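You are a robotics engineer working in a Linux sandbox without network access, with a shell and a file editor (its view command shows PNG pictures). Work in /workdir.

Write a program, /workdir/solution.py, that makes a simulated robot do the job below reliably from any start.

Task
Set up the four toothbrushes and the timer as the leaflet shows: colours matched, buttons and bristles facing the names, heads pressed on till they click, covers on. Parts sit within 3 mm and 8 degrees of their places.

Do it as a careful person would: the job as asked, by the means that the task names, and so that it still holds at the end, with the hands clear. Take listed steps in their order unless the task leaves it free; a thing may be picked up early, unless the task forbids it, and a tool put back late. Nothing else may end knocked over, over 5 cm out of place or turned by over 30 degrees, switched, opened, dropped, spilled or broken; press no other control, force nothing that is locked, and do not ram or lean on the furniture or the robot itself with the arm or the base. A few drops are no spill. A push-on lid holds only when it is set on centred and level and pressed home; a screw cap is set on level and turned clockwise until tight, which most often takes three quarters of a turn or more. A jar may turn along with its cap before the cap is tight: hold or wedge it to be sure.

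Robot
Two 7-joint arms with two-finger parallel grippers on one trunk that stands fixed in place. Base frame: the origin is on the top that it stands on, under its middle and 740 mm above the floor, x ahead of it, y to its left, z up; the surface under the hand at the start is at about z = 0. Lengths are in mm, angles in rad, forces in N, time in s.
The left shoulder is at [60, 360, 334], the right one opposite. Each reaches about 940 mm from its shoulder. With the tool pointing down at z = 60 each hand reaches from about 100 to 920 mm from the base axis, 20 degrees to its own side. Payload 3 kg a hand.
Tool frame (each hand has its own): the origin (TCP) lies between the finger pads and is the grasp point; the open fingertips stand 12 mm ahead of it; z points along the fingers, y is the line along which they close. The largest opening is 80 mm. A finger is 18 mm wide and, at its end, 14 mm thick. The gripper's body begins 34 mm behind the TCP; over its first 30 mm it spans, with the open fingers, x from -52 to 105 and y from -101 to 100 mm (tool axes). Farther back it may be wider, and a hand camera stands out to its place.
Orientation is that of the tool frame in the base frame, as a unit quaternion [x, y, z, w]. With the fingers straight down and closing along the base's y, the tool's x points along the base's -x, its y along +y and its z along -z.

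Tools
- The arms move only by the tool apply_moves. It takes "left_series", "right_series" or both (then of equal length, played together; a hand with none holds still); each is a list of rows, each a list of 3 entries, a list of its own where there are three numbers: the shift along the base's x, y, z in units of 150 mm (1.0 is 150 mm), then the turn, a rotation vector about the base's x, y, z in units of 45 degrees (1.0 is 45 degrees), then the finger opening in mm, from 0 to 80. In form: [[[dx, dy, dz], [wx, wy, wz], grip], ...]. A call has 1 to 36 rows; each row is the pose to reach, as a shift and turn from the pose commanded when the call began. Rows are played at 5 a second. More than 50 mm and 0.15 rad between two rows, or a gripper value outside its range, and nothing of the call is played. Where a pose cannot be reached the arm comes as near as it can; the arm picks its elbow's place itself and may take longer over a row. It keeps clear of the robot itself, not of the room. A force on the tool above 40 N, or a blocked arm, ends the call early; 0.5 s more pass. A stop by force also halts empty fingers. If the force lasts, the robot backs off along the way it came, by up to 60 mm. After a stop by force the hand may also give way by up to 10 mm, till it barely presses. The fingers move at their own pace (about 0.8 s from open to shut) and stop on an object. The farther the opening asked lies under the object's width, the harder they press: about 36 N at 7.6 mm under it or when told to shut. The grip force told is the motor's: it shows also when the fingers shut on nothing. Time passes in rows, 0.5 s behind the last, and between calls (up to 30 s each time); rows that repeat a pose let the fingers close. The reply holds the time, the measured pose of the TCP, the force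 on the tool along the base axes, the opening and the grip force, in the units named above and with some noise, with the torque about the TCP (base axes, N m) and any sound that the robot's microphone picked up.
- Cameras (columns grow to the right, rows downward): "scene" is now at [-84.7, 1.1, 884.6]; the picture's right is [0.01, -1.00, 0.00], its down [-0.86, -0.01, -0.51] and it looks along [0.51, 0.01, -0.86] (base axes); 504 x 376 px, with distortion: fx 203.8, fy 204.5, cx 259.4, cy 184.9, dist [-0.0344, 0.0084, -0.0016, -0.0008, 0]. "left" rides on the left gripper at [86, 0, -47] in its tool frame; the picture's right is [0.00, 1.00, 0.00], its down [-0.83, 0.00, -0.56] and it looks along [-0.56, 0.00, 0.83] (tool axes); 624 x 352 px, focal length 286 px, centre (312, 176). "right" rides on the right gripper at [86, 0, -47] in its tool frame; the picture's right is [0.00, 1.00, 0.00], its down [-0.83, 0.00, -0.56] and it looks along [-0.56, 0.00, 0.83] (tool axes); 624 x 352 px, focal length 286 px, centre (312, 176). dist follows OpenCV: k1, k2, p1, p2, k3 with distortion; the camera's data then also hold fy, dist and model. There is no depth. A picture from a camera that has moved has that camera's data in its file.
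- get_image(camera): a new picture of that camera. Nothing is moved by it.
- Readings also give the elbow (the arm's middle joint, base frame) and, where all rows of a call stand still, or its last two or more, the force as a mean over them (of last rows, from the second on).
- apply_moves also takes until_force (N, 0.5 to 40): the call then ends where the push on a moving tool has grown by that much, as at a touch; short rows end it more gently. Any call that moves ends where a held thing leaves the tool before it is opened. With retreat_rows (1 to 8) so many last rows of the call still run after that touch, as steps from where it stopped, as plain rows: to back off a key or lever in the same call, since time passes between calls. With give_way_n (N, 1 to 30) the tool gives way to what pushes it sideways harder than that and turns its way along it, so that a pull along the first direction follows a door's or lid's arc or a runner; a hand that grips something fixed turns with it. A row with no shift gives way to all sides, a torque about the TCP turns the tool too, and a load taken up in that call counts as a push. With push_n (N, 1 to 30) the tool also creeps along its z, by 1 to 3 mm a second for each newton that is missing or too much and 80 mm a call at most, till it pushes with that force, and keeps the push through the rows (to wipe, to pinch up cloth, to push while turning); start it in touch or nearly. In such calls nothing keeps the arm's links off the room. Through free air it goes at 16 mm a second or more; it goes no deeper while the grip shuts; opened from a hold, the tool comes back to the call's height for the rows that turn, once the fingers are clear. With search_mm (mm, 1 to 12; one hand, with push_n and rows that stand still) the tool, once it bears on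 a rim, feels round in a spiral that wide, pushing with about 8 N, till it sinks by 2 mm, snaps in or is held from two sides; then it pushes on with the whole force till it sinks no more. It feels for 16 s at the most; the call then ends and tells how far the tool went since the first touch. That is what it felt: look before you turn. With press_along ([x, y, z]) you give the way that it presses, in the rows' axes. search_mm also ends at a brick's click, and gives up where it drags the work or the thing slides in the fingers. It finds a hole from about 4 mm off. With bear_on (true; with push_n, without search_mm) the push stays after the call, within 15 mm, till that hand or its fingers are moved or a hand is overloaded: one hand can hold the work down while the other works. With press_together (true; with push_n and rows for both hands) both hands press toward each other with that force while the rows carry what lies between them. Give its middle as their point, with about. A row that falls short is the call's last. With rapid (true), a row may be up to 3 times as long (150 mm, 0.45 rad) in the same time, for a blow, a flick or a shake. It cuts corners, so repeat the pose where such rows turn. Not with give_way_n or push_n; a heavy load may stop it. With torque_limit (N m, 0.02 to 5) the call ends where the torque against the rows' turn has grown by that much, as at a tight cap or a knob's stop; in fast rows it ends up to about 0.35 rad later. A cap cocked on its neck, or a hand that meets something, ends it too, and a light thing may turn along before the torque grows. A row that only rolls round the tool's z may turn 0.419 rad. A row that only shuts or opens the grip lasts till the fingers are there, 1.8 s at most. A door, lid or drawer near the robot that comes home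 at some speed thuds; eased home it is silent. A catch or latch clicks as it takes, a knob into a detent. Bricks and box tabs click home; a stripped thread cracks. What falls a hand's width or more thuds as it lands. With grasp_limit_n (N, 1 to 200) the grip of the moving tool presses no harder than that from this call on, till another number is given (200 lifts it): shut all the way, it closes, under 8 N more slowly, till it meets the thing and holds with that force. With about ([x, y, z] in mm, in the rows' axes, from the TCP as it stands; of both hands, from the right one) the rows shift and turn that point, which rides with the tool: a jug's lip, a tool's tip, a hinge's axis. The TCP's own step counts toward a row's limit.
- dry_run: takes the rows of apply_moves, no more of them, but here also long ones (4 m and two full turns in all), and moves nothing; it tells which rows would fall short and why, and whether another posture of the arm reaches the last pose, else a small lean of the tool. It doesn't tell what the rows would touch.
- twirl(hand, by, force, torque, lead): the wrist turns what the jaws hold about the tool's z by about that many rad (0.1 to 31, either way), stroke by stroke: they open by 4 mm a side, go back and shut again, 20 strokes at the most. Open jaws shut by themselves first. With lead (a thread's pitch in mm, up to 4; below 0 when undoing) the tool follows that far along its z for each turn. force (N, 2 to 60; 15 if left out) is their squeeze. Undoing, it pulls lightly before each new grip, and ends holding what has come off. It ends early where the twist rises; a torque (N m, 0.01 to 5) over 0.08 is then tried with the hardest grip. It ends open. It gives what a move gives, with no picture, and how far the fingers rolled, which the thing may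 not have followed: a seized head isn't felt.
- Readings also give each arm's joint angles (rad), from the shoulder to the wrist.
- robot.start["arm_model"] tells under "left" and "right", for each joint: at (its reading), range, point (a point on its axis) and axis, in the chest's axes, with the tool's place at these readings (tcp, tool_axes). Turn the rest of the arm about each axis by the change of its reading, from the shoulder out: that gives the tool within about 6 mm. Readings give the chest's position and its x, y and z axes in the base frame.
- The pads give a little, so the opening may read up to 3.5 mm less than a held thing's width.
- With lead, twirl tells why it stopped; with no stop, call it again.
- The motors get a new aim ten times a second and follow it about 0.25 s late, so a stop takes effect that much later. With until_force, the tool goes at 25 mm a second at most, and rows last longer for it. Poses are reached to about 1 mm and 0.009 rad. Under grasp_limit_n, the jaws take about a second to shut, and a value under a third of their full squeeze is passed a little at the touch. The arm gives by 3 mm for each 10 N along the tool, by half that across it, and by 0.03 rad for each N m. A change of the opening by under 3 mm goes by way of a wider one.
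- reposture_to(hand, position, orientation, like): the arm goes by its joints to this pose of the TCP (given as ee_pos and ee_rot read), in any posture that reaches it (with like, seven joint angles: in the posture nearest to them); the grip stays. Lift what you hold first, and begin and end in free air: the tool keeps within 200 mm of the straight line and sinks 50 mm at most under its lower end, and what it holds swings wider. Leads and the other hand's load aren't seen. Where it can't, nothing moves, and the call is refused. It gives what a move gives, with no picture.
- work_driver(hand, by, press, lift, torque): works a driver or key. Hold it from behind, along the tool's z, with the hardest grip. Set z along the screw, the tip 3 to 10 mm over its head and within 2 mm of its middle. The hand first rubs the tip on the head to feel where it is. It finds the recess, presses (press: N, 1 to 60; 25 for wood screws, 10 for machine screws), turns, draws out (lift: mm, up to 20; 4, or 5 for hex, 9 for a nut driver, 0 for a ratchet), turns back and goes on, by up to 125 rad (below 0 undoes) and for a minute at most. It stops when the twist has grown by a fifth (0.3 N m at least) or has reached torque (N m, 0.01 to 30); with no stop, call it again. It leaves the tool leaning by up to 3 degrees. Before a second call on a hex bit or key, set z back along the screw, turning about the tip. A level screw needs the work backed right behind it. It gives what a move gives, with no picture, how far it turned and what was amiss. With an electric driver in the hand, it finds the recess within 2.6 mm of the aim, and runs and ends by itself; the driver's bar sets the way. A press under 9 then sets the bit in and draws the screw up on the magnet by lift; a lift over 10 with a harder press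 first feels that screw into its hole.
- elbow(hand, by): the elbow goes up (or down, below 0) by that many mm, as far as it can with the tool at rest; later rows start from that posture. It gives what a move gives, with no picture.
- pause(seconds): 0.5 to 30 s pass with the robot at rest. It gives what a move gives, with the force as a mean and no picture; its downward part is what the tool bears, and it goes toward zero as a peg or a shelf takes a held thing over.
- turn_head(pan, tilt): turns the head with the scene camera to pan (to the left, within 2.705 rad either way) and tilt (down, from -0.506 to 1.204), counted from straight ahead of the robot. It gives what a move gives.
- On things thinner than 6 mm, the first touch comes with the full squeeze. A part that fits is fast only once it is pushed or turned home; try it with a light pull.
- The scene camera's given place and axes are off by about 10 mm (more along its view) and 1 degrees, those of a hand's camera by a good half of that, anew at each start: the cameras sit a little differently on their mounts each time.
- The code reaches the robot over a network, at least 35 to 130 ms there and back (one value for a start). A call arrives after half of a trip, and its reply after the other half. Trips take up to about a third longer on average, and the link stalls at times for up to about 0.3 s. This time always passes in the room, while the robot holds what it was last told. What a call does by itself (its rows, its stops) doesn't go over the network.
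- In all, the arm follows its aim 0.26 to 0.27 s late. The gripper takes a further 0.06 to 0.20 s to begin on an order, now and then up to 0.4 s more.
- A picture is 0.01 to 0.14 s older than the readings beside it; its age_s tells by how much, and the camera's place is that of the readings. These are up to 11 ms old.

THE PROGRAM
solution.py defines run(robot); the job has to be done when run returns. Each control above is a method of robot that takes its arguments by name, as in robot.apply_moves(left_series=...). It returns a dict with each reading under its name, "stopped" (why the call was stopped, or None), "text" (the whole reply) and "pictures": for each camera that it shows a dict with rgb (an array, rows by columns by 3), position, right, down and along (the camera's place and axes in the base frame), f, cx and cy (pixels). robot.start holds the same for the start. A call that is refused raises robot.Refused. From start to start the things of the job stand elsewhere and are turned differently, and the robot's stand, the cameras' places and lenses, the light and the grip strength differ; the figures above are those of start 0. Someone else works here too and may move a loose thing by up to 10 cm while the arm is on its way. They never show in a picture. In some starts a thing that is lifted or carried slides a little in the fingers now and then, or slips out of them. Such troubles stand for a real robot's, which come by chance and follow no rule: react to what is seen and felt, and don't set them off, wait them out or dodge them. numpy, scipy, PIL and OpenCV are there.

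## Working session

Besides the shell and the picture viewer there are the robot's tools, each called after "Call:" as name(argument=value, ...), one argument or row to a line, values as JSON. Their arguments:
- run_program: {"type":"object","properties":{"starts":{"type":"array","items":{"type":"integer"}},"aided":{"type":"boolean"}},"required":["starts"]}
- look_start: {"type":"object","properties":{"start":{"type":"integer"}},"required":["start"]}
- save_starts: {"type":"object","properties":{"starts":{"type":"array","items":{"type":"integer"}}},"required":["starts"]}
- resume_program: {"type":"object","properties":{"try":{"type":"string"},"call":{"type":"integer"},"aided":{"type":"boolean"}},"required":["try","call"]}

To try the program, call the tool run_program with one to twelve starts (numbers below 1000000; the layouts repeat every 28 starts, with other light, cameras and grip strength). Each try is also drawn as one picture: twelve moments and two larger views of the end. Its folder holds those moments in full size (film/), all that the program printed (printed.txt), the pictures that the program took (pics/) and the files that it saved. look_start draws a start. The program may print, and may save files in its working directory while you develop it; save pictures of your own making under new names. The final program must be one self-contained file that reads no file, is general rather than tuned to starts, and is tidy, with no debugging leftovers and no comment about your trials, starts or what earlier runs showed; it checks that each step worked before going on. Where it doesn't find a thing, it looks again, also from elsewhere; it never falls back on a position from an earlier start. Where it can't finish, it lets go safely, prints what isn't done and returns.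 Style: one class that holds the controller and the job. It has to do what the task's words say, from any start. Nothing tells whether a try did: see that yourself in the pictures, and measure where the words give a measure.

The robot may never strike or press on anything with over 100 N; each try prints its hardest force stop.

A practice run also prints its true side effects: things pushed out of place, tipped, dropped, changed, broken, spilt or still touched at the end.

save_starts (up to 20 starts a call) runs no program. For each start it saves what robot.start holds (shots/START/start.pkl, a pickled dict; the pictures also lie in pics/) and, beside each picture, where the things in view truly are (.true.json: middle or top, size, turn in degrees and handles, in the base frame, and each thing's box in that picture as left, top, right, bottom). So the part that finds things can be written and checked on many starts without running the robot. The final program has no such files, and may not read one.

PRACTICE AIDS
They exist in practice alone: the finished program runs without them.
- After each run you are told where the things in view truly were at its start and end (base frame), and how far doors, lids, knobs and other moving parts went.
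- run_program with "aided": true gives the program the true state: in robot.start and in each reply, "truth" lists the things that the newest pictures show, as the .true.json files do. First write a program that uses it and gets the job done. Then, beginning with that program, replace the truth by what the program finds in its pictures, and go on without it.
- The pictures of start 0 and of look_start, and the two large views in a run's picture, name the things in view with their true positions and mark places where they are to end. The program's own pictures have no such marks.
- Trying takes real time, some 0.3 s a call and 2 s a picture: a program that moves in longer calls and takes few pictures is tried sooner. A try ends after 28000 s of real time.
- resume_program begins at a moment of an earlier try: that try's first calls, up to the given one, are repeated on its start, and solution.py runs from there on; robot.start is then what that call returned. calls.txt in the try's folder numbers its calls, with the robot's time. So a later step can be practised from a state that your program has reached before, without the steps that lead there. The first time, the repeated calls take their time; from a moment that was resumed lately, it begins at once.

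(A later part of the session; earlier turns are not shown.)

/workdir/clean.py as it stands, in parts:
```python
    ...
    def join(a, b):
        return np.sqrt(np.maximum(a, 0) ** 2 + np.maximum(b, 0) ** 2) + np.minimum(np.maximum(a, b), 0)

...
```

```bash
cd /workdir; cat dr; echo; cat dev2/drops.py; ./dr '035_start40*' | cut -c1-200
```

```text
#!/usr/bin/env python3
"""dr runglob : what follows each drop, in short"""
import sys,re,glob
for run in sorted(sum([glob.glob('/workdir/runs/'+a) for a in sys.argv[1:]],[])):
    print('==',run.split('/')[-1]); on=0; last=''; row=''
    for l in open(run+'/log.txt'):
        l=re.sub(r'-?0\.0\b','0',l.strip().replace('np.float64','')); w=l.split()
        if not w: continue
        if w[0]=='DROP' or 'slip' in w[1:2] and not on: on=1; print(row+'\n'*bool(row)+' '.join(w[:3]),end=' '); row=''
        if not on: continue
        t=''
        if w[0]=='find': t='F:%s%s'%(w[1][:2],w[2][0])
        elif w[2:3]==['refine']:
            m=re.search(r'\[(.*?)\].*?(TRUE d\[(.*?)\] yaw \S+( tilt \d+)?|$)',l); d=max(abs(float(x)) for x in m[3].split()) if m[3] else 0
            t='%s:r%s'%(w[1],w[6][1:])+('(%.0f)'%d if d>1.5 else '')+(m[4] or '').replace(' tilt ','t')
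        elif w[0]=='plan': t='P'+re.sub(r"[(')]|,|\[.*\]",'',' '.join(w[1:-2])).replace('left','L').replace('right','R').replace(' ','')[:11]
        elif w[0]=='!!': t='!!'+' '.join(w[-3:])
        elif w[0]=='insert':
            t='I'+w[1][0]
            if w[1]=='True': on=0
        if t and len(row)<330: row+=' '+t
    print(row)


# ---- simulated drops
def _drop(self, phase):
    if not hasattr(self, 'drops'):
        rng = np.random.default_rng(int(abs(self.robot.start['left_ee_pos'][0] * 10 + self.robot.start['pictures']['scene']['position'][1] * 100)))
        self.drops = {k: rng.choice(['low', 'lift', 'way', 'over'], p=[.2, .3, .25, .25]) for k in rng.choice(list(KINDS), 3, replace=False, p=[.14, .2, .2, .23, .23])}
        self.skip = {k: 0 if k == 'timer' else rng.integers(3) for k in KINDS}
    if self.load and self.drops.get(self.load.kind) == phase and sum(p.kind == self.load.kind and bool(p.seat) for p in self.parts) >= self.skip[self.load.kind]:
        del self.drops[self.load.kind]; _log('DROP', _nm(self.load), phase, self.tool()[:3, 3])
        for g in (self.opening() + 8, 0): r = self.robot.apply_moves(**{self.hand + '_series': [[[0, 0, 0], [0, 0, 0], g]] * 3})
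        self.call('pause', seconds=.5)
_glide = Station.glide
def _g(self, goal, *a, **k):
    if self.load and not getattr(self, 'lifted', 0):
        self.lifted = 1
        if getattr(self, 'drops', None) is None: _drop(self, '')
        if self.drops.get(self.load.kind) == 'low': _glide(self, move(z=25) @ self.tool()); _drop(self, 'low')
        r = _glide(self, goal, *a, **k); _drop(self, 'lift'); return r
    if not self.load: self.lifted = 0
    return _glide(self, goal, *a, **k)
Station.glide = _g
_leg = Station.leg
def _l(self, a, b):
    if self.load and self.drops.get(self.load.kind) == 'way' and norm(a[:6] - b[:6]) > .3: _leg(self, a, (a + b) / 2); _drop(self, 'way'); a = (a + b) / 2
    return _leg(self, a, b)
Station.leg = _l
_wrap('insert', None, lambda s, *a: _drop(s, 'over'))
== 035_start4026
DROP handle:pink way  !!of the fingers p56:r.06(57) p56:r.07(55) p56:r.07(56) p56:r.11(46)t16 p56:r.68t98 p56:r.21(38)t16 F:haF p56:r.36(6)t90 p56:r.13(109) p56:r.13(385) p56:r.15(357) F:riF p59:r.68t
DROP ring:pink lift  !!of the fingers p155:r.45(55) p155:r.37(56) p155:r.26(58) p155:r.80t180 F:riT p155:r.31(7)t90 p155:r.19(356)t1 F:riF p158:r.30(7)t90 !!cannot be reached p168:r.33(7)t90 p168:r.15
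== 035_start4037
DROP timer:purple low  !!of the fingers p42:r.04(436) p42:r.04(438) p42:r.05(439) p42:r.78 p42:r.20(918) F:tiT PRpurple19.0 p43:r.85 p44:r.77 IT
#287 slip 9.4]  !!of the fingers p73:r.07(41) p73:r.07(41) p73:r.07(41) p73:r.72 F:haT PLpink11.7 p74:r.71 p75:r.68 IT
DROP handle:green way  !!of the fingers p97:r.11(83) p97:r.11(81) p97:r.09(81) p97:r.16(61)t90 p97:r.75t90 p97:r.20(66)t90 F:haF p100:r.64t90 !!cannot be reached !!cannot be reached !!cannot be reache
== 035_start4041
DROP handle:pink low  !!of the fingers p49:r.06(53) p49:r.07(54) p49:r.05(54) p49:r.24(8)t16 p49:r.20(8)t16 p49:r.13(52)t16 p49:r.72t16 F:haF p52:r.75t16 PLpink5.4 p53:r.82t16 p54:r.77t16 IT
#304 slip 13.9]  !!of the fingers p76:r.04(102) p76:r.04(102) p76:r.06(103) p76:r.78 F:haT PLgreen7.8 p77:r.85 p78:r.81 IT
DROP ring:green way  !!of the fingers p125:r.33(104) p125:r.32(104) p125:r.26(104) p125:r.82t180 F:riT PLgreen5.3 p126:r.84t180 p127:r.74t180 IT
DROP head:white lift  !!of the fingers p170:r.16(156) p170:r.16(156) p170:r.10(156) p170:r.43 F:heT PLgreen6.5 p171:r.52 p172:r.54 PLgreen6.0 p173:r.56 p174:r.56 IT
== 035_start4045
DROP handle:pink over  !!of the fingers p51:r.63 p51:r.63 p51:r.44(7) PRpink9.2 p52:r.63 p53:r.63 IT
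DROP head:white over  !!of the fingers p130:r.31(13)t9 p130:r.31(10)t9 p130:r.28(2)t9 p130:r.27(295) p130:r.15(401)t9 p130:r.28(300) p130:r.36(245)t9 p130:r.13(148)t9 p130:r.43(298) p130:r.17(339) p13
== 035_start4050
DROP handle:green lift  !!of the fingers p63:r.08(112) p63:r.08(111) p63:r.07(108) p63:r.69 F:haT PRgreen9.1 p64:r.64 p65:r.59 IT
DROP head:white way  !!of the fingers p140:r.16(169) p140:r.15(169) p140:r.09(162) p140:r.27(200) p140:r.74t91 F:heF p143:r.76t91 PRNone3.1 p144:r.38 p145:r.42 p150:r.56 PRgreen7.6 p151:r.52 p152:r.44
== 035_start4051
DROP ring:pink lift  !!of the fingers p81:r.49(50) p81:r.37(50) p81:r.34(51) p81:r.81t1 F:riT PLpink2.8 p82:r.85t1 p83:r.84t1 IT
DROP head:white way  !!of the fingers p136:r.15(97) p136:r.14(97) p136:r.09(101) p136:r.64 p136:r.38(346) F:heT PLgreen3.6 p137:r.68 p138:r.61 IT
DROP cover:aqua over  !!of the fingers p190:r.71 p190:r.71 p190:r.71 PLgreen2.8 p191:r.59 p192:r.60 IT
== 035_start4055
DROP handle:green low  !!of the fingers p63:r.09(115) p63:r.08(110) p63:r.08(110) p63:r.72 F:haT PLgreen6.7 p64:r.81 p65:r.80 IT
DROP ring:green lift  !!of the fingers p112:r.33(112) p112:r.33(112) p112:r.18(112) p112:r.85t180 F:riT PLgreen5.8 p113:r.68t180 p114:r.66t180 IT
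== 035_start4059
DROP timer:purple low  !!of the fingers p35:r.04(291) p35:r.04(291) p35:r.03(287) p35:r.75 p35:r.06(50) F:tiT PRpurple2.3 p36:r.83 p37:r.81 IT
DROP handle:blue over  !!of the fingers p61:r.68 p61:r.69 p61:r.49(7) PLblue6.7 p62:r.74 p63:r.72 IT
DROP cover:aqua over  !!of the fingers p186:r.65 p186:r.65 p186:r.65 PLgreen1.3 p187:r.60 p188:r.60 IT
```

```bash
cd /workdir; cat dev2/hooks.py; cat lg lt sm
```

```text
# ---- development hooks
import pickle as _pickle, time as _time, traceback as _tb
np.set_printoptions(suppress=True, precision=1, linewidth=200)
_LOG = []; _REC = []; _TRUTH = {}
def _log(*a): _LOG.append(' '.join(str(x) for x in a))
def _six(p): return 'None' if p is None else '[%s]' % ' '.join('%.1f' % x for x in np.r_[p[:3, 3], rotation_vector(p) / DEG])
def _nm(t): return t.kind + ':' + str(t.colour)
def _wrap(name, after=None, before=None):
    f = getattr(Station, name)
    def g(self, *a, **k):
        ctx = before(self, *a, **k) if before else None
        try: r = f(self, *a, **k)
        except RuntimeError as e:
            if name == 'call': _call(self, dict(self.state), None, *a, **k); _log('  #%d slip' % self.n, self.state['text'][-200:].replace('\n', ' | '))
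            if name in ('advance', 'start_up', 'take_stock', 'finish'): _log('!!', name, e)
            raise
        except Exception as e:
            if name == 'call': _log('  refused', a, str(e)[:80], k.get('like') and np.round(k['like'], 2).tolist())
            raise
        if after: after(self, r, ctx, *a, **k)
        return r
    setattr(Station, name, g)
def _call(self, r, ctx, name, **k):
    self.n = getattr(self, 'n', 0) + 1
    _REC.append((name, k, _slim(r)))
    if name == 'get_image': self.pic = getattr(self, 'pic', 0) + 1
    if r.get('stopped') or r.get('heard'): _log('  #%d' % self.n, name, 'stopped', str(r.get('stopped'))[:90], 'heard', r.get('heard'), 'z', r.get(self.hand + '_ee_pos'), 'F', r.get(self.hand + '_wrist_force'), 'open', r.get(self.hand + '_opening'))
    if name == 'dry_run' and 'short' in r['text']: _log('  dry', r['text'][:140])
    if r.get('truth'): self.truth = r['truth']
def _slim(r): return {k: ({c: {a: b for a, b in p.items() if a != 'rgb'} for c, p in v.items()} if k == 'pictures' and v else v) for k, v in r.items()}
def _true(self, t):
    if t.pose is None or t.kind not in KINDS or not getattr(self, 'truth', None): return ''
    c = (t.pose @ move(0, -2 * (t.kind == 'head'), KINDS[t.kind].length / 2))[:3, 3]
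    e = [x for x in self.truth if x['name'].endswith(t.kind) and 'centre' in x]
    if not e: return ''
    e = min(e, key=lambda x: norm(c - x['centre']))
    return 'TRUE d%s yaw %s' % (c - e['centre'], e.get('yaw')) + (' tilt %s' % e['tilt'] if e.get('tilt') else '')
_wrap('call', _call)
_fit = Station.fit
def _f(self, thing, *a, **k):
    p = thing.pose; r = _fit(self, thing, *a, **k); self.fits = getattr(self, 'fits', [])[-20:] + [(r, p, thing.pose)]; return r
Station.fit = _f
def _best(self, n0): return max(self.fits[-n0:], key=lambda x: x[0])[0]
def _rb(self, part, views, free=0): self.fits = []; return part.pose
_wrap('refine', lambda s, r, c, part, views, free=0: _log('  #%d p%d refine' % (s.n, s.pic), _nm(part), 'T', 'sup %.2f' % max(x[0] for x in s.fits), _six(part.pose), 'moved %.1f' % apart(c, part.pose)[0], _true(s, part)), _rb)
_wrap('measure_hold', lambda s, r, c, v: _log('  #%d p%d hold' % (s.n, s.pic), 'sup %.2f' % s.fits[-1][0], 'fit', _six(inv(s.fits[-1][1]) @ s.fits[-1][2]), 'used %.1f %.1f' % apart(s.fits[-1][1], s.load.pose), 'open', s.opening(), _true(s, s.load)))
_wrap('aim', lambda s, r, c, plan: _log('  aim sup %.2f' % s.fits[-1][0], 'moved', (s.fits[-1][2] - s.fits[-1][1])[:2, 3].round(2), _six(r)))
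_wrap('choose', lambda s, r, c, *a: _log('  plan', (r.hand, r.name, round(r.cost, 1), _six(r.grasp.pose @ DOWN)), r.part.kind, '%.1fs' % (_time.time() - c)), lambda *a: _time.time())
_wrap('advance', None, lambda s: _log('STEP', *(s.steps() or [('end', 'end')])[0], '#%d t=%.0f' % (s.n, s.state['t'])))
for _m in ('start_up', 'take_stock', 'finish'): _wrap(_m)
_wrap('insert', lambda s, r, c, target, rule: _log('  insert', r, 'calls', s.n - c, 'click', s.clicked, 'err', _six(inv(target) @ s.tool() @ inv(s.grasp.pose))), lambda s, *a: s.n)
_wrap('calibrate', lambda s, r, c, v: _log('cal', r, _six(s.stand.pose), *[_six(inv(MOUNT) @ m) for m in s.mounts.values()]))
_wrap('find_part', lambda s, r, c, part, v: _log('  find', _nm(part), r, _six(part.pose), part.pose is not None and '%.2f' % s.evidence(part, [part.pose], v)[0]))
_wrap('route', lambda s, r, c, a, b, cl: _time.time() - c > 3 and _log('  route', len(r), '%.1fs' % (_time.time() - c)), lambda *a: _time.time())
_wrap('travel', lambda s, r, c, goal: abs(s.joints(s.hand) - goal).max() > .5 and _log('  #%d posture off' % s.n, (s.joints(s.hand) - goal).round(2)))
_run = run
def run(robot):
    t = _time.time()
    try: _run(robot)
    except Exception: _log(_tb.format_exc()); print(_tb.format_exc()[-120:])
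    finally:
        open('log.txt', 'w').write('\n'.join(_LOG) + '\n'); _pickle.dump((_slim(robot.start), _REC), open('rec.pkl', 'wb')); print('real', round(_time.time() - t))
#!/bin/bash
# lg run from to : short log
sed -n "${2:-1},${3:-\$}p" /workdir/runs/$1/log.txt | sed 's/apply_moves stopped stopped in row/row/; s/the force on the tool changed by as much as was asked; the *//; s/ heard None//; s/np.float64//; s/ (\(left\|right\) hand)://; s/-\?0\.0\b/0/g' | grep -v 'posture off' | cut -c1-${W:-170}
#!/usr/bin/env python3
import sys,re,glob
for run in sorted(sum([glob.glob('/workdir/runs/'+a) for a in sys.argv[1:]],[])):
    print('==',run.split('/')[-1]); row=''; on=0
    for l in open(run+'/log.txt'):
        l=re.sub(r'-?0\.0\b','0',l.strip().replace('np.float64','')); w=l.split(); t=''
        if not w: continue
        if w[0]=='STEP':
            if row: print(row)
            row=w[1]; on=0
        if w[0]=='DROP': on=1
        if w[0]=='!!': t='!!'+' '.join(w[-3:])
        elif not on: continue
        elif w[0]=='find': t='F:%s%s'%(w[1][:2],w[2][0])
        elif w[2:3]==['refine']:
            m=re.search(r'\[(.*?)\].*?(TRUE d\[(.*?)\] yaw \S+( tilt \d+)?|$)',l); d=max(abs(float(x)) for x in m[3].split()) if m[3] else 0
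            t='%s:r%s'%(w[1],w[6][1:])+('(%.0f)'%d if d>1.5 else '')+(m[4] or '').replace(' tilt ','t')
        elif w[0]=='plan': t='P'+re.sub(r"[(')]|,|\[.*\]",'',' '.join(w[1:-2])).replace('left','L').replace('right','R').replace(' ','').replace('None','')[:11]
        elif w[0]=='insert': t='OK'
        elif 'stopped' in w[2:3] and 'as much' not in l and 'None' not in w[3]: t='STOP'+w[0]
        if t and len(row)<420: row+=' '+t
    print(row)
#!/usr/bin/env python3
"""sm run : one line per step"""
import sys,re,glob
for run in sorted(sum([glob.glob('/workdir/runs/'+a) for a in sys.argv[1:]],[])):
    print('==',run.split('/')[-1]); row=None
    for l in open(run+'/log.txt'):
        w=l.split()
        if not w: continue
        if w[0]=='STEP':
            if row: print(row)
            row='%s %s %s'%(w[1],w[2][0],w[3])
        elif row is None: continue
        elif w[0]=='plan': row+=' P'+(re.sub(r"np.float64|[(')]|,|\[.*\]",'',' '.join(w[1:-1])).replace('left','L').replace('right','R').replace(' ','')[:12])
        elif 'refine' in w[2:3] and w[1]!='p18':
            m=re.search(r'TRUE d\[(.*?)\] yaw (\S+)',l); row+=' r%s'%w[6][1:]
            if m:
                d=max(abs(float(x)) for x in m[1].split())
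                if d>1.3: row+='(%.0f)'%d
        elif 'hold' in w[2:3]:
            m=re.search(r'TRUE d\[(.*?)\]',l); u=re.search(r'used (\S+) (\S+)',l); row+=' h%s'%w[4][1:]+('u'+u[1] if float(u[1]) else '')
            if m:
                d=max(abs(float(x)) for x in m[1].split())
                if d>1.3: row+='(%.0f)'%d
        elif w[0]=='aim': row+=' a'+w[2][1:]
        elif w[0]=='insert': row+=' I%s%s%s z%s'%(w[3],w[1][0],'c'*(w[5]=='True'),w[9])
        elif w[0]=='!!': row+=' !!'+' '.join(w[2:])
        elif w[0]=='find': row+=' F'+w[1][:2]
    print(row[:400] if row else None)
```

```bash
cd /workdir; ./lt '035_start4045' '035_start4055' '035_start4026' '035_start4050' | grep -v '^[a-z]*$' | cut -c1-420; grep -n 'DROP\|!!' runs/035_start4055/log.txt | head -20;  grep -n 'DROP\|!!' runs/035_start4045/log.txt | head -20
```

```text
== 035_start4026
handle !!of the fingers p56:r.06(57) p56:r.07(55) p56:r.07(56) p56:r.11(46)t16 p56:r.68t98 p56:r.21(38)t16 F:haF p56:r.36(6)t90 p56:r.13(109) p56:r.13(385) p56:r.15(357) F:riF p59:r.68t98 p62:r.32(6)t90
handle !!for the arm
handle !!it was seen
ring !!of the fingers p155:r.45(55) p155:r.37(56) p155:r.26(58) p155:r.80t180 F:riT p155:r.31(7)t90 p155:r.19(356)t1 F:riF p158:r.30(7)t90
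ring !!cannot be reached
ring !!cannot be reached
ring !!cannot be reached
ring !!cannot be reached
ring !!cannot be reached
ring !!cannot be reached
ring !!cannot be reached
ring !!cannot be reached
== 035_start4045
handle !!of the fingers p51:r.63 p51:r.63 p51:r.44(7)
head STOP#655 !!of the fingers p130:r.31(13)t9 p130:r.31(10)t9 p130:r.28(2)t9 p130:r.27(295) p130:r.15(401)t9 p130:r.28(300) p130:r.36(245)t9 p130:r.13(148)t9 p130:r.43(298) p130:r.17(339) p130:r.36(324)t9 p130:r.22(497)t9 p130:r.24(386) p130:r.16(454)t9 p130:r.34(472)t9 p130:r.21(502)t9 p130:r.18(393)t9 p130:r.18(81) p130:r.17(539)t9 F:heF p133:r.29(301)
head !!not go in
head !!above its place
head !!above its place
head !!above its place
head !!above its place
head !!above its place
head !!above its place
head !!above its place
head !!above its place
head !!above its place !!it was put
== 035_start4050
handle !!of the fingers p63:r.08(112) p63:r.08(111) p63:r.07(108) p63:r.69 F:haT
head STOP#792 !!of the fingers p140:r.16(169) p140:r.15(169) p140:r.09(162) p140:r.27(200) p140:r.74t91 F:heF p143:r.76t91
head !!cannot be reached
head !!cannot be reached
head !!cannot be reached
head !!cannot be reached
head !!cannot be reached
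head !!cannot be reached
head !!cannot be reached
head !!cannot be reached
head !!cannot be reached
head !!cannot be reached
== 035_start4055
handle !!of the fingers p63:r.09(115) p63:r.08(110) p63:r.08(110) p63:r.72 F:haT
ring !!of the fingers p112:r.33(112) p112:r.33(112) p112:r.18(112) p112:r.85t180 F:riT
head !!did not click !!was not found
head !!above its place
head !!above its place
head !!above its place
head !!above its place
head !!above its place
head !!above its place
head !!above its place
head !!above its place !!above its place
88:DROP handle:green low [404.7 349.4 141.7]
90:!! advance a part slipped out of the fingers
149:DROP ring:green lift [311.  515.7 131.6]
151:!! advance a part slipped out of the fingers
190:!! advance the head did not click
191:!! take_stock the stand was not found
198:!! advance the head met something above its place
204:!! advance the head met something above its place
210:!! advance the head met something above its place
216:!! advance the head met something above its place
222:!! advance the head met something above its place
228:!! advance the head met something above its place
234:!! advance the head met something above its place
240:!! advance the head met something above its place
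244:!! finish the head met something above its place
71:DROP handle:pink over [ 292.4 -107.9  157.4]
73:!! advance a part slipped out of the fingers
179:DROP head:white over [ 292.7 -107.8  241.7]
182:!! advance a part slipped out of the fingers
230:!! advance the head does not go in
236:!! advance the head met something above its place
252:!! advance the head met something above its place
258:!! advance the head met something above its place
274:!! advance the head met something above its place
280:!! advance the head met something above its place
296:!! advance the head met something above its place
302:!! advance the head met something above its place
318:!! advance the head met something above its place
324:!! advance the head met something above its place
332:!! finish the head did not stay where it was put
```

```bash
cd /workdir; W=230 ./lg 035_start4055 165 204; cat dev2/calls.py
```

```text
  #620 row 8 c z [337.2, 46.3, 140.4] F [-0.7, 0.5, 0.2] open 19.6
  insert True calls 6 click False err [-0.4 0.5 -0.2 -0.2 -0.1 -0.1]
  #627 p119 refine ring:green T sup 0.57 [336.8 46.0 126.0 0 0 -85.3] moved 0.2 TRUE d[-0.2  0.  -0. ] yaw -119.0 tilt 180
STEP ring orange #627 t=852
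  plan ('left', 'orange', (4.9), '[0 0 14.0 -11.8 -11.8 -89.4]') ring 1.0s
  #633 p120 refine ring:orange T sup 0.83 [312.6 403.7 10 0 0 -88.2] moved 1.7 TRUE d[ 0.6 -0.3  0. ] yaw -88.0
  #637 p121 refine ring:orange T sup 0.82 [312.5 403.7 10 0 0 -88.2] moved 0.1 TRUE d[ 0.5 -0.3  0. ] yaw -88.0
  #654 p123 hold sup 0.80 fit [-0.1 -0.4 -0.3 0 0 0] used 0 0 open 19.7 TRUE d[ 0.1 -0.2 -0.1] yaw 35.0
  aim sup 0.62 moved [-0.2 -0. ] [341.0 -10 126.0 0 0 34.7]
  #660 p124 hold sup 0.82 fit [-0.1 -0.4 -0.3 -0.1 -0.1 0] used 0 0 open 19.7 TRUE d[ 0.4  0.  -0.4] yaw 35.0
  aim sup 0.64 moved [ 0.3 -0.2] [341.3 -10.2 126.0 0 0 34.7]
  #666 row 10 z [342.3, -10.2, 139.9] F [0.2, -0.4, -0.3] open 19.7
  insert True calls 6 click False err [0.7 -0.3 -0.1 -0.1 0.3 -0.2]
  #673 p126 refine ring:orange T sup 0.71 [341.6 -9.7 126.0 0 0 34.7] moved 0.6 TRUE d[-0.4  0.3 -0. ] yaw 35.0
STEP head blue #673 t=909
  plan ('right', 'blue', (2.8), '[0 0 70 0 0 -90]') head 0.4s
  #682 p127 refine head:white T sup 0.50 [357.4 -157.1 4.0 0 0 -89.1] moved 0.6 TRUE d[ 0.4 -0.1 -0. ] yaw -90
  #686 p128 refine head:white T sup 0.47 [357.3 -157.0 4.0 0 0 -88.6] moved 0.2 TRUE d[ 0.3 -0.  -0. ] yaw -90
  #704 p130 hold sup 0.58 fit [0 -2.2 -2.3 -1.9 0 0] used 3.2 1.9 open 11.1 TRUE d[-0.4  0.3 -3.3] yaw -85.0
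  aim sup 0.27 moved [-0.  -0.1] [323.6 213.6 134.0 0 0 -85.3]
  #709 p131 hold sup 0.57 fit [0 -1.1 -1.4 -0.9 -0.1 0] used 1.8 0.9 open 11.1 TRUE d[-1.2 -0.3 -4.5] yaw -86.0 tilt 2
  aim sup 0.26 moved [-0.1  0.2] [323.5 213.8 134.0 0 0 -85.3]
  #715 row 16 z [322.3, 214.9, 209.5] F [-0.5, 0.1, 0] open 11.1
  #716 row 7 z [322.3, 214.6, 208.1] F [-1.7, -0.1, 0.3] open 11.1
  #717 row 7 z [322.3, 215.0, 208.1] F [-1.4, -0.4, 0.3] open 11.1
!! advance the head did not click
!! take_stock the stand was not found
STEP head blue #751 t=1028
  plan ('right', None, (1.8), '[0.1 -1.0 73.5 2.1 2.3 -90.1]') head 0.5s
  #752 reposture_to stopped False heard snap z [473.6, 2.6, 194.1] F [0.8, -0.1, 22.4] open 11.2
  #755 p142 hold sup 0.38 fit [0.2 3.9 1.3 2.9 -0.2 0] used 4.1 2.9 open 11.1 TRUE d[-0.2  0.1 -3.3] yaw 120 tilt 6
  aim sup 0.38 moved [-3.5 -1.7] [470 0 0 0 0 120]
  #756 row 3 z [475.2, 3.8, 194.0] F [0.1, -0.3, 3.6] open 11.1
!! advance the head met something above its place
STEP head blue #774 t=1067
  plan ('right', None, (1.8), '[0 -1.2 72.3 -0.3 0.2 -90.1]') head 0.5s
  #778 p148 hold sup 0.44 fit [-0.1 5.4 0.9 4.1 0 0] used 5.5 4.1 open 11.1 TRUE d[ 0.3 -0.4 -3.7] yaw 120 tilt 8
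  aim sup 0.44 moved [-4.6 -2.8] [470 0 0 0 0 120]
  #779 row 3 z [475.3, 4.0, 192.6] F [0.1, -0.2, 3.0] open 11.1
!! advance the head met something above its place
import sys,pickle,glob,numpy as np; sys.path.insert(0,'/workdir')
from clean import *
np.set_printoptions(suppress=True,precision=2,linewidth=200)
st,rec=pickle.load(open('/workdir/runs/'+sys.argv[1]+'/rec.pkl','rb'))
for n in range(int(sys.argv[2]),int(sys.argv[3])+1):
    name,k,r=rec[n-1]
    if name in('pause','get_image','dry_run'): continue
    h=k.get('hand') or [x for x in HANDS if x+'_series' in k][0]
    rows=k.get(h+'_series')
    extra=[l for l in r['text'].split('\n') if not l.startswith(('t:','left_','right_','chest','head ','truth'))]
    print(n,name[:5],h[0],rows and (np.array(rows[-1][0])*150).round(1),r[h+'_ee_pos'],np.array(r[h+'_joint angles']),'F%.0f'%norm(r[h+'_wrist_force']),' '.join(extra)[:int(sys.argv[4]) if len(sys.argv)>4 else 130])
```

```bash
cd /workdir; python3 dev2/calls.py 035_start4055 686 720 260; sed -n 1,60p dev2/replay.py
```

```text
687 apply r [  0.2   0.6 -15.5] [358.0, -156.4, 103.1] [ 0.61 -0.01 -0.01  2.85 -0.02  0.3  -2.55] F0 right joints allow a turn about the tool's z of: [4.538, -1.047]
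688 apply r [-0.7 -0.6  0.9] [356.8, -157.7, 103.5] [ 0.61 -0.02 -0.02  2.85 -0.01  0.3  -2.56] F1 right joints allow a turn about the tool's z of: [4.538, -1.047]
689 apply r [0.5 0.7 0.5] [356.6, -156.8, 103.7] [ 0.62 -0.02 -0.02  2.85  0.02  0.31 -2.59] F1 right joints allow a turn about the tool's z of: [4.538, -1.047]
690 apply r [ 0.7 -0.2  0.3] [357.7, -156.7, 103.7] [ 0.61 -0.02 -0.01  2.85 -0.    0.32 -2.56] F0 right joints allow a turn about the tool's z of: [4.538, -1.047]
691 apply r [ -0.4  -0.3 -29.7] [356.9, -156.5, 75.4] [ 0.61  0.09 -0.01  2.84 -0.01  0.21 -2.56] F1 right joints allow a turn about the tool's z of: [5.411, -1.222]
692 apply r [ 0.4 -0.5 -1.4] [357.2, -157.7, 74.2] [ 0.6   0.1   0.    2.84  0.02  0.2  -2.59] F1 right joints allow a turn about the tool's z of: [5.411, -1.92]
693 apply r [ 0.1  0.7 -0.2] [356.9, -156.5, 73.1] [ 0.6   0.1   0.    2.84  0.02  0.2  -2.58] F1 right joints allow a turn about the tool's z of: [5.411, -1.222]
694 apply r [ 0.4 -0.5  0.9] [358.1, -157.2, 74.2] [ 0.61  0.1  -0.01  2.84 -0.01  0.21 -2.56] F1 right joints allow a turn about the tool's z of: [5.411, -1.222]
695 apply r [-0.8  0.2 -0.2] [356.5, -157.0, 73.8] [ 0.61  0.1  -0.    2.84  0.01  0.2  -2.57] F1 right joints allow a turn about the tool's z of: [5.411, -1.92]
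696 apply r [0. 0. 0.] [356.5, -156.9, 73.8] [ 0.61  0.1  -0.    2.84  0.01  0.2  -2.57] F0 right joints allow a turn about the tool's z of: [5.411, -1.92]
699 apply r [  0.   0. 110.] [355.4, -157.0, 185.2] [ 0.6  -0.3   0.    2.84  0.    0.61 -2.56] F1 right joints allow a turn about the tool's z of: [5.411, -1.745]
700 repos r None [388.1, 28.9, 255.9] [ 0.72 -0.02  0.15  2.3   0.02  0.86 -2.33] F1 
701 repos r None [323.6, 214.5, 313.8] [ 1.17  0.27 -0.04  1.76  0.01  1.11 -2.09] F0 
705 apply r [ -1.1   0.  -69.6] [323.2, 213.6, 244.9] [ 1.17  0.33 -0.02  1.87 -0.03  0.93 -2.06] F1 right joints allow a turn about the tool's z of: [4.712, -1.571]
706 apply r [-0.5 -0.1 -0.8] [322.4, 212.4, 243.4] [ 1.17  0.32 -0.02  1.87 -0.03  0.93 -2.06] F1 right joints allow a turn about the tool's z of: [4.712, -1.571]
707 apply r [0.3 1.1 0.7] [322.4, 213.9, 244.0] [ 1.17  0.33 -0.02  1.87 -0.03  0.93 -2.05] F1 right joints allow a turn about the tool's z of: [4.538, -1.571]
710 apply r [  0.2  -0.1 -10.5] [322.4, 214.0, 234.8] [ 1.17  0.34 -0.02  1.88 -0.04  0.9  -2.05] F0 right joints allow a turn about the tool's z of: [4.538, -1.745]
711 apply r [ 0.2 -0.3 -1.3] [322.5, 214.1, 232.7] [ 1.17  0.34 -0.02  1.88 -0.04  0.9  -2.04] F0 right joints allow a turn about the tool's z of: [4.538, -1.745]
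712 apply r [ 0.1 -0.4  0.8] [322.6, 213.9, 234.1] [ 1.17  0.34 -0.02  1.88 -0.04  0.9  -2.04] F1 right joints allow a turn about the tool's z of: [4.538, -1.745]
713 apply r [-0.  -0.2 -0.6] [322.6, 212.9, 233.0] [ 1.17  0.33 -0.02  1.89 -0.05  0.89 -2.04] F1 right joints allow a turn about the tool's z of: [4.538, -1.745]
714 apply r [-0.   0.8  0.5] [322.5, 214.0, 232.8] [ 1.17  0.34 -0.02  1.88 -0.04  0.9  -2.05] F1 right joints allow a turn about the tool's z of: [4.538, -1.745]
715 apply r [  0.1  -0.3 -31.3] [322.3, 214.9, 209.5] [ 1.16  0.38 -0.01  1.89 -0.04  0.85 -2.04] F1 right joints allow a turn about the tool's z of: [4.538, -1.745] stopped in row 16 (right hand): the force on the tool changed by as much as was asked; the commanded pose now lies on the row's line, as far along as the tool got
716 apply r [  0.3  -1.2 -14. ] [322.3, 214.6, 208.1] [ 1.16  0.38 -0.01  1.9  -0.05  0.85 -2.04] F2 right joints allow a turn about the tool's z of: [4.538, -1.745] stopped in row 7 (right hand): the force on the tool changed by as much as was asked; the commanded pose now lies on the row's line, as far along as the tool got
717 apply r [  0.3  -0.9 -12.6] [322.3, 215.0, 208.1] [ 1.16  0.38 -0.01  1.9  -0.05  0.85 -2.03] F1 right joints allow a turn about the tool's z of: [4.538, -1.745] stopped in row 7 (right hand): the force on the tool changed by as much as was asked; the commanded pose now lies on the row's line, as far along as the tool got
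718 apply r [ 0.  0. 65.] [322.6, 213.9, 272.4] [ 1.14  0.29  0.01  1.84 -0.06  0.98 -2.04] F1 right joints allow a turn about the tool's z of: [4.189, -1.571]
719 repos r None [362.1, -38.6, 281.6] [ 0.99 -0.07 -0.14  2.25 -0.11  1.29 -1.28] F1 
720 repos r None [279.0, -257.0, 274.8] [ 0.54 -0.44  0.02  2.65 -0.13  1.59 -0.57] F1 
"""Replays a recorded try offline; keeps every view and the things' poses at that time."""
import sys,glob,pickle,os,copy,time; sys.path.insert(0,'/workdir')
import numpy as np
from PIL import Image, ImageDraw
import clean as M
from clean import *
np.set_printoptions(suppress=True,precision=2,linewidth=170)
def six(p): return np.r_[p[:3,3],rotation_vector(p)/DEG]
def pics(run): return [f for f in sorted(glob.glob(run+'/pics/*.png'),key=lambda f:int(os.path.basename(f).split('_')[0])) if 'scene' not in f and '/000_' not in f]
def load(run):
    """A Station with all views of the run (s.views[p], p as in the log), calibrated."""
    run=run if '/' in run else glob.glob('/workdir/runs/'+run)[0]
    start,rec=pickle.load(open(run+'/rec.pkl','rb'))[:2]; s=Station(Record(start=start)); s.views=[None]; fs=pics(run); s.rec=rec
    for n,(name,k,r) in enumerate(rec,1):
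        s.state.update(r)
        if name=='get_image':
            s.hand=k['camera']; f=fs[len(s.views)-1]
            s.views.append(Lazy(s,f,r['pictures'][s.hand],dict(s.state),s.hand,n,r.get('truth')))
    for v in s.views[1:19]: v.get()
    line=[l for l in open(run+'/log.txt') if l.startswith('cal')][0]; P=[np.array(x.split(']')[0].split(),float) for x in line.split('[')[1:]]
    f='/tmp/cal_'+os.path.basename(run)
    if os.path.exists(f): s.mounts,s.stand.pose=pickle.load(open(f,'rb'))
    else:
        s.stand.pose=twist(per_radian(P[0])); s.mounts={h:MOUNT@twist(per_radian(p)) for h,p in zip(HANDS,P[1:])}; s.calibrate([v.get() for v in s.views[1:19]]); pickle.dump((s.mounts,s.stand.pose),open(f,'wb'))
    s.log=open(run+'/log.txt').read().splitlines()
    return s
class Lazy:
    def __init__(z,s,f,pic,state,hand,n,truth): z.__dict__.update(locals()); z.v=None
    def get(z):
        if z.v is None:
            z.s.state,z.s.hand=z.state,z.hand; z.v=z.s.new_view(dict(z.pic,rgb=np.array(Image.open(z.f).convert('RGB'))))
        return z.v
def overlay(s,view,things,c=None,half=60,sc=4,edges=None,lines=True):
    cv,sh=s.render(view,things)
    if c is None: c=s.project(view,inv(s.camera(view))@things[-1].pose,np.array([[0,0,KINDS[things[-1].kind].length/2]]))[0]
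    x0,y0=int(c[0])-half,int(c[1])-half
    im=Image.fromarray(view.image.astype('u1')).crop((x0,y0,x0+2*half,y0+2*half)).resize((int(2*half*sc),)*2,Image.BICUBIC); dr=ImageDraw.Draw(im)
    for p in sh if lines else []:
        q=(p.pixels-[x0,y0]+.5)*sc
        if abs(q).max()<1e4: dr.line([tuple(a) for a in np.r_[q,q[:1]]],fill=(255,255,0))
    for e in edges if edges is not None else []:
        q=(e[3:5]-[x0,y0]+.5)*sc
        if e[7]>.1: dr.ellipse([*(q-1),*(q+1)],fill=(255,0,0) if e[7]>.4 else (0,0,255))
    return im.rotate(180)
def sheet(ims,cols,f='/tmp/a.png'):
    w=max(i.width for i in ims);h=max(i.height for i in ims); o=Image.new('RGB',(w*cols,h*((len(ims)+cols-1)//cols)))
    for k,i in enumerate(ims): o.paste(i,(w*(k%cols),h*(k//cols)))
    o.save(f)
if __name__=='__main__':
    run=glob.glob('/workdir/runs/'+sys.argv[1])[0]; fs=pics(run); sc=float(sys.argv[2]); box=eval(os.environ.get('BOX','(0,0,624,352)'))
    ims=[Image.open(fs[int(p)-1]).rotate(180).crop(box) for p in sys.argv[4:]]; ims=[i.resize((int(i.width*sc),int(i.height*sc)),Image.BICUBIC) for i in ims]
    for i,p in zip(ims,sys.argv[4:]): ImageDraw.Draw(i).text((3,3),p,fill=(255,255,0))
    sheet(ims,int(sys.argv[3]))
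def setup(run):
    s=load(run); f='/tmp/set_'+run
    if os.path.exists(f):
        for t,(p,b) in zip(s.things,pickle.load(open(f,'rb'))): t.pose,t.bulk=p,b
    else:
        v=[x.get() for x in s.views[1:11]]; s.find_room(v); s.find_trays(v); s.inspect=lambda p:True; s.find_parts(v); pickle.dump([(t.pose,t.bulk) for t in s.things],open(f,'wb'))
    return s
```

```bash
cd /workdir; ls runs | wc -l; cat > dev2/clicks.py <<'E'
import sys,pickle,glob,re,os,numpy as np
for run in sorted(glob.glob('/workdir/runs/'+sys.argv[1])):
    if not os.path.exists(run+'/log.txt'): continue
    out=[];cur=None
    for l in open(run+'/log.txt'):
        w=l.split()
        if not w: continue
        if w[0]=='STEP':
            if cur: out.append(cur)
            cur='' if w[1]=='head' else None
        elif cur is not None:
            m=re.search(r'heard (.*?) z \[(.*?)\]',l)
            if m: cur+=' %.1f%s'%(float(m[2].split(',')[2]),'*' if m[1]!='None' else '')
    print(run.split('/')[-1],' |'.join(out))
E
python3 dev2/clicks.py '*' | tail -60 | cut -c1-150
```

```text
124
023_start1029  209.3 204.7* | 208.3 203.8* | 209.0 204.2* | 208.1 203.4*
023_start1031  208.9 204.6* | 209.5 204.6* | 213.2 209.0* | 209.2 204.7*
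023_start1033  208.0 203.7* | 208.3 203.9* | 208.6 203.8* | 208.6 203.9*
023_start1034  208.2 203.6* | 208.8 203.8* | 208.9 204.7* | 209.8 205.3*
023_start1035  208.8 204.7* | 208.8 204.4* | 208.8 204.4* | 207.8 203.6*
024_start2018  17.1 15.3 15.9 16.1 15.6
024_start2021 
024_start2024 
024_start2027 
025_start3024  208.2 203.6* | 209.2 204.8* | 209.0 204.8* | 208.5 204.2*
025_start3025  216.1 211.2* | 209.4 203.9* | 209.3 204.9* | 208.3 203.6*
025_start3027  214.3 210.0* | 208.6 204.5* | 214.9 210.2* | 213.2 208.7*
025_start3029  208.7 204.1* | 208.4 204.1* | 208.1 203.6* | 209.0 204.4*
025_start3033  208.0 204.0* | 209.0 204.6* | 209.4 204.5* | 70.0 | 207.7 203.1*
025_start3038  208.5 204.3* | 208.1 203.7* | 208.5 203.5* | 208.4 203.9*
025_start3039  209.9 204.5* | 209.2 204.8* | 207.5 203.9* | 208.6 203.9*
025_start3042  208.1 203.2* | 208.4 204.2* | 208.1 203.5* | 69.3 | 207.6 203.2*
025_start3043  208.2 203.5* | 208.1 203.9* | 209.7 204.7* | 70.0 | 70.8 | 70.6 | 70.5 | 70.5 | 70.1
025_start3044  209.7 204.8* | 208.7 204.2* | 208.8 204.0* | 209.0 204.6*
026_start3026  207.6 203.2* | 207.9 203.3* | 209.2 204.4* | 208.7 204.2*
026_start3028  208.2 203.6* | 208.9 203.9* | 208.8 204.4* | 220.0 214.8*
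026_start3037  208.4 204.3* | 209.2 204.7* | 208.7 204.2* | 70.0 | 208.4 203.4*
026_start3041  209.3 207.2 203.8* | 207.9 203.9* | 207.8 203.6* | 70.3 | 208.1 203.3*
026_start3043  208.6 204.2* | 208.4 204.1* | 208.7 203.9* | 208.6 204.7*
027_start4004  208.4 203.9* | 208.2 203.6* | 183.9* | 208.3 204.3* | 208.3 203.9*
027_start4011  209.4 204.7* | 208.6 204.1* | 208.8 204.3* | 208.3 203.9*
027_start4012 
027_start4014  208.3 204.1* | 209.0 204.4* | 209.2 204.4* | 209.0 203.9*
027_start4016  209.2 204.6* | 209.3 204.7* | 208.9 204.0* | 206.8 202.8*
027_start4020 
027_start4025  208.5 204.0* | 207.9 204.4* | 207.8 204.0* | 207.9 203.9*
027_start4026 
027_start4028 
027_start4030  208.2 204.2* | 244.7* | 208.2 203.3* | 208.3 203.4* | 209.3 204.5*
028_start4012  208.0 204.0* | 208.0 203.4* | 187.3* | 208.6 203.9* | 208.2 203.8*
028_start4016  207.6 203.6* | 208.5 203.6* | 208.5 203.8* | 208.2 204.2*
028_start4020  208.1 203.4* | 209.1 204.5* | 208.3 203.5* | 207.8 203.7*
028_start4026 
028_start4028  208.2 203.6* | 213.3 208.4* | 209.2 204.6* | 208.7 204.1*
028_start4033  208.4 203.9* | 208.5 203.9* | 208.2 203.4* | 208.1 204.1*
028_start4035  208.7 204.1* | 208.9 204.5* | 243.6* | 208.6 203.8* | 208.4 203.9*
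028_start4037  208.1 203.9* | 241.7* | 288.2 | 283.2* | 69.1 | 284.3 | 284.2 | 70.4 | 284.4 | 284.5 | 70.4 | 283.9 | 283.7 | 70.0
034_start6013  209.5 204.5* | 208.7 204.1* | 208.6 204.1* | 208.4 203.9*
034_start6017  207.8 203.4* | 208.9 204.2* | 208.9 204.1* | 208.0 203.7*
034_start6025  208.6 203.5* | 208.7 203.9* | 208.8 204.5* | 208.6 204.0*
034_start6040  208.4 203.6* | 207.9 203.3* | 209.0 204.3* | 208.5 203.8*
034_start6069  208.5 203.8* | 208.5 203.9* | 209.3 205.2* | 207.9 203.6*
034_start6070  208.8 204.4* | 208.0 203.8* | 208.4 203.4* | 208.0 203.5*
034_start6076  207.8 202.8* | 208.4 204.0* | 208.9 204.1* | 208.8 204.4*
034_start6085  208.6 204.0* | 208.9 204.4* | 208.6 203.7* | 69.3 | 209.0 204.0*
034_start6087  208.9 203.8* | 207.8 202.8* | 208.7 204.0* | 207.7 203.2*
034_start6098  209.9 204.7* | 208.9 204.5* | 208.1 203.7* | 208.6 204.2*
035_start4026 
035_start4037 
035_start4041  208.4 203.9* | 207.6 203.1* | 182.8* | 208.8 204.3* | 70.7 | 209.2 204.7*
035_start4045  208.0 203.0* | 241.7* | 235.1 234.6 234.3 233.9 233.8 233.8 233.4 229.1* 229.5 229.4 229.4 229.2 231.9 229.6 229.7 229.7 229.3 229.4 | 
035_start4050  207.5 202.8* | 208.8 203.8* | 266.1* | 69.8 | 208.6 204.2*
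035_start4051  208.6 204.4* | 208.5 204.2* | 226.3* | 209.1 204.4* | 70.3 | 209.0 203.8*
035_start4055  209.5 208.1 208.1 | 194.1* 194.0 | 192.6 | 191.8 | 191.1 | 189.5 | 189.2 | 175.8
035_start4059  207.3 203.4* | 208.9 203.2* | 208.5 203.9* | 208.3 204.0*
```

```bash
cd /workdir; BOX='(172,0,452,300)' python3 dev2/replay.py 035_start4055 1.5 3 129 130 131
```

```text
(no output)
```

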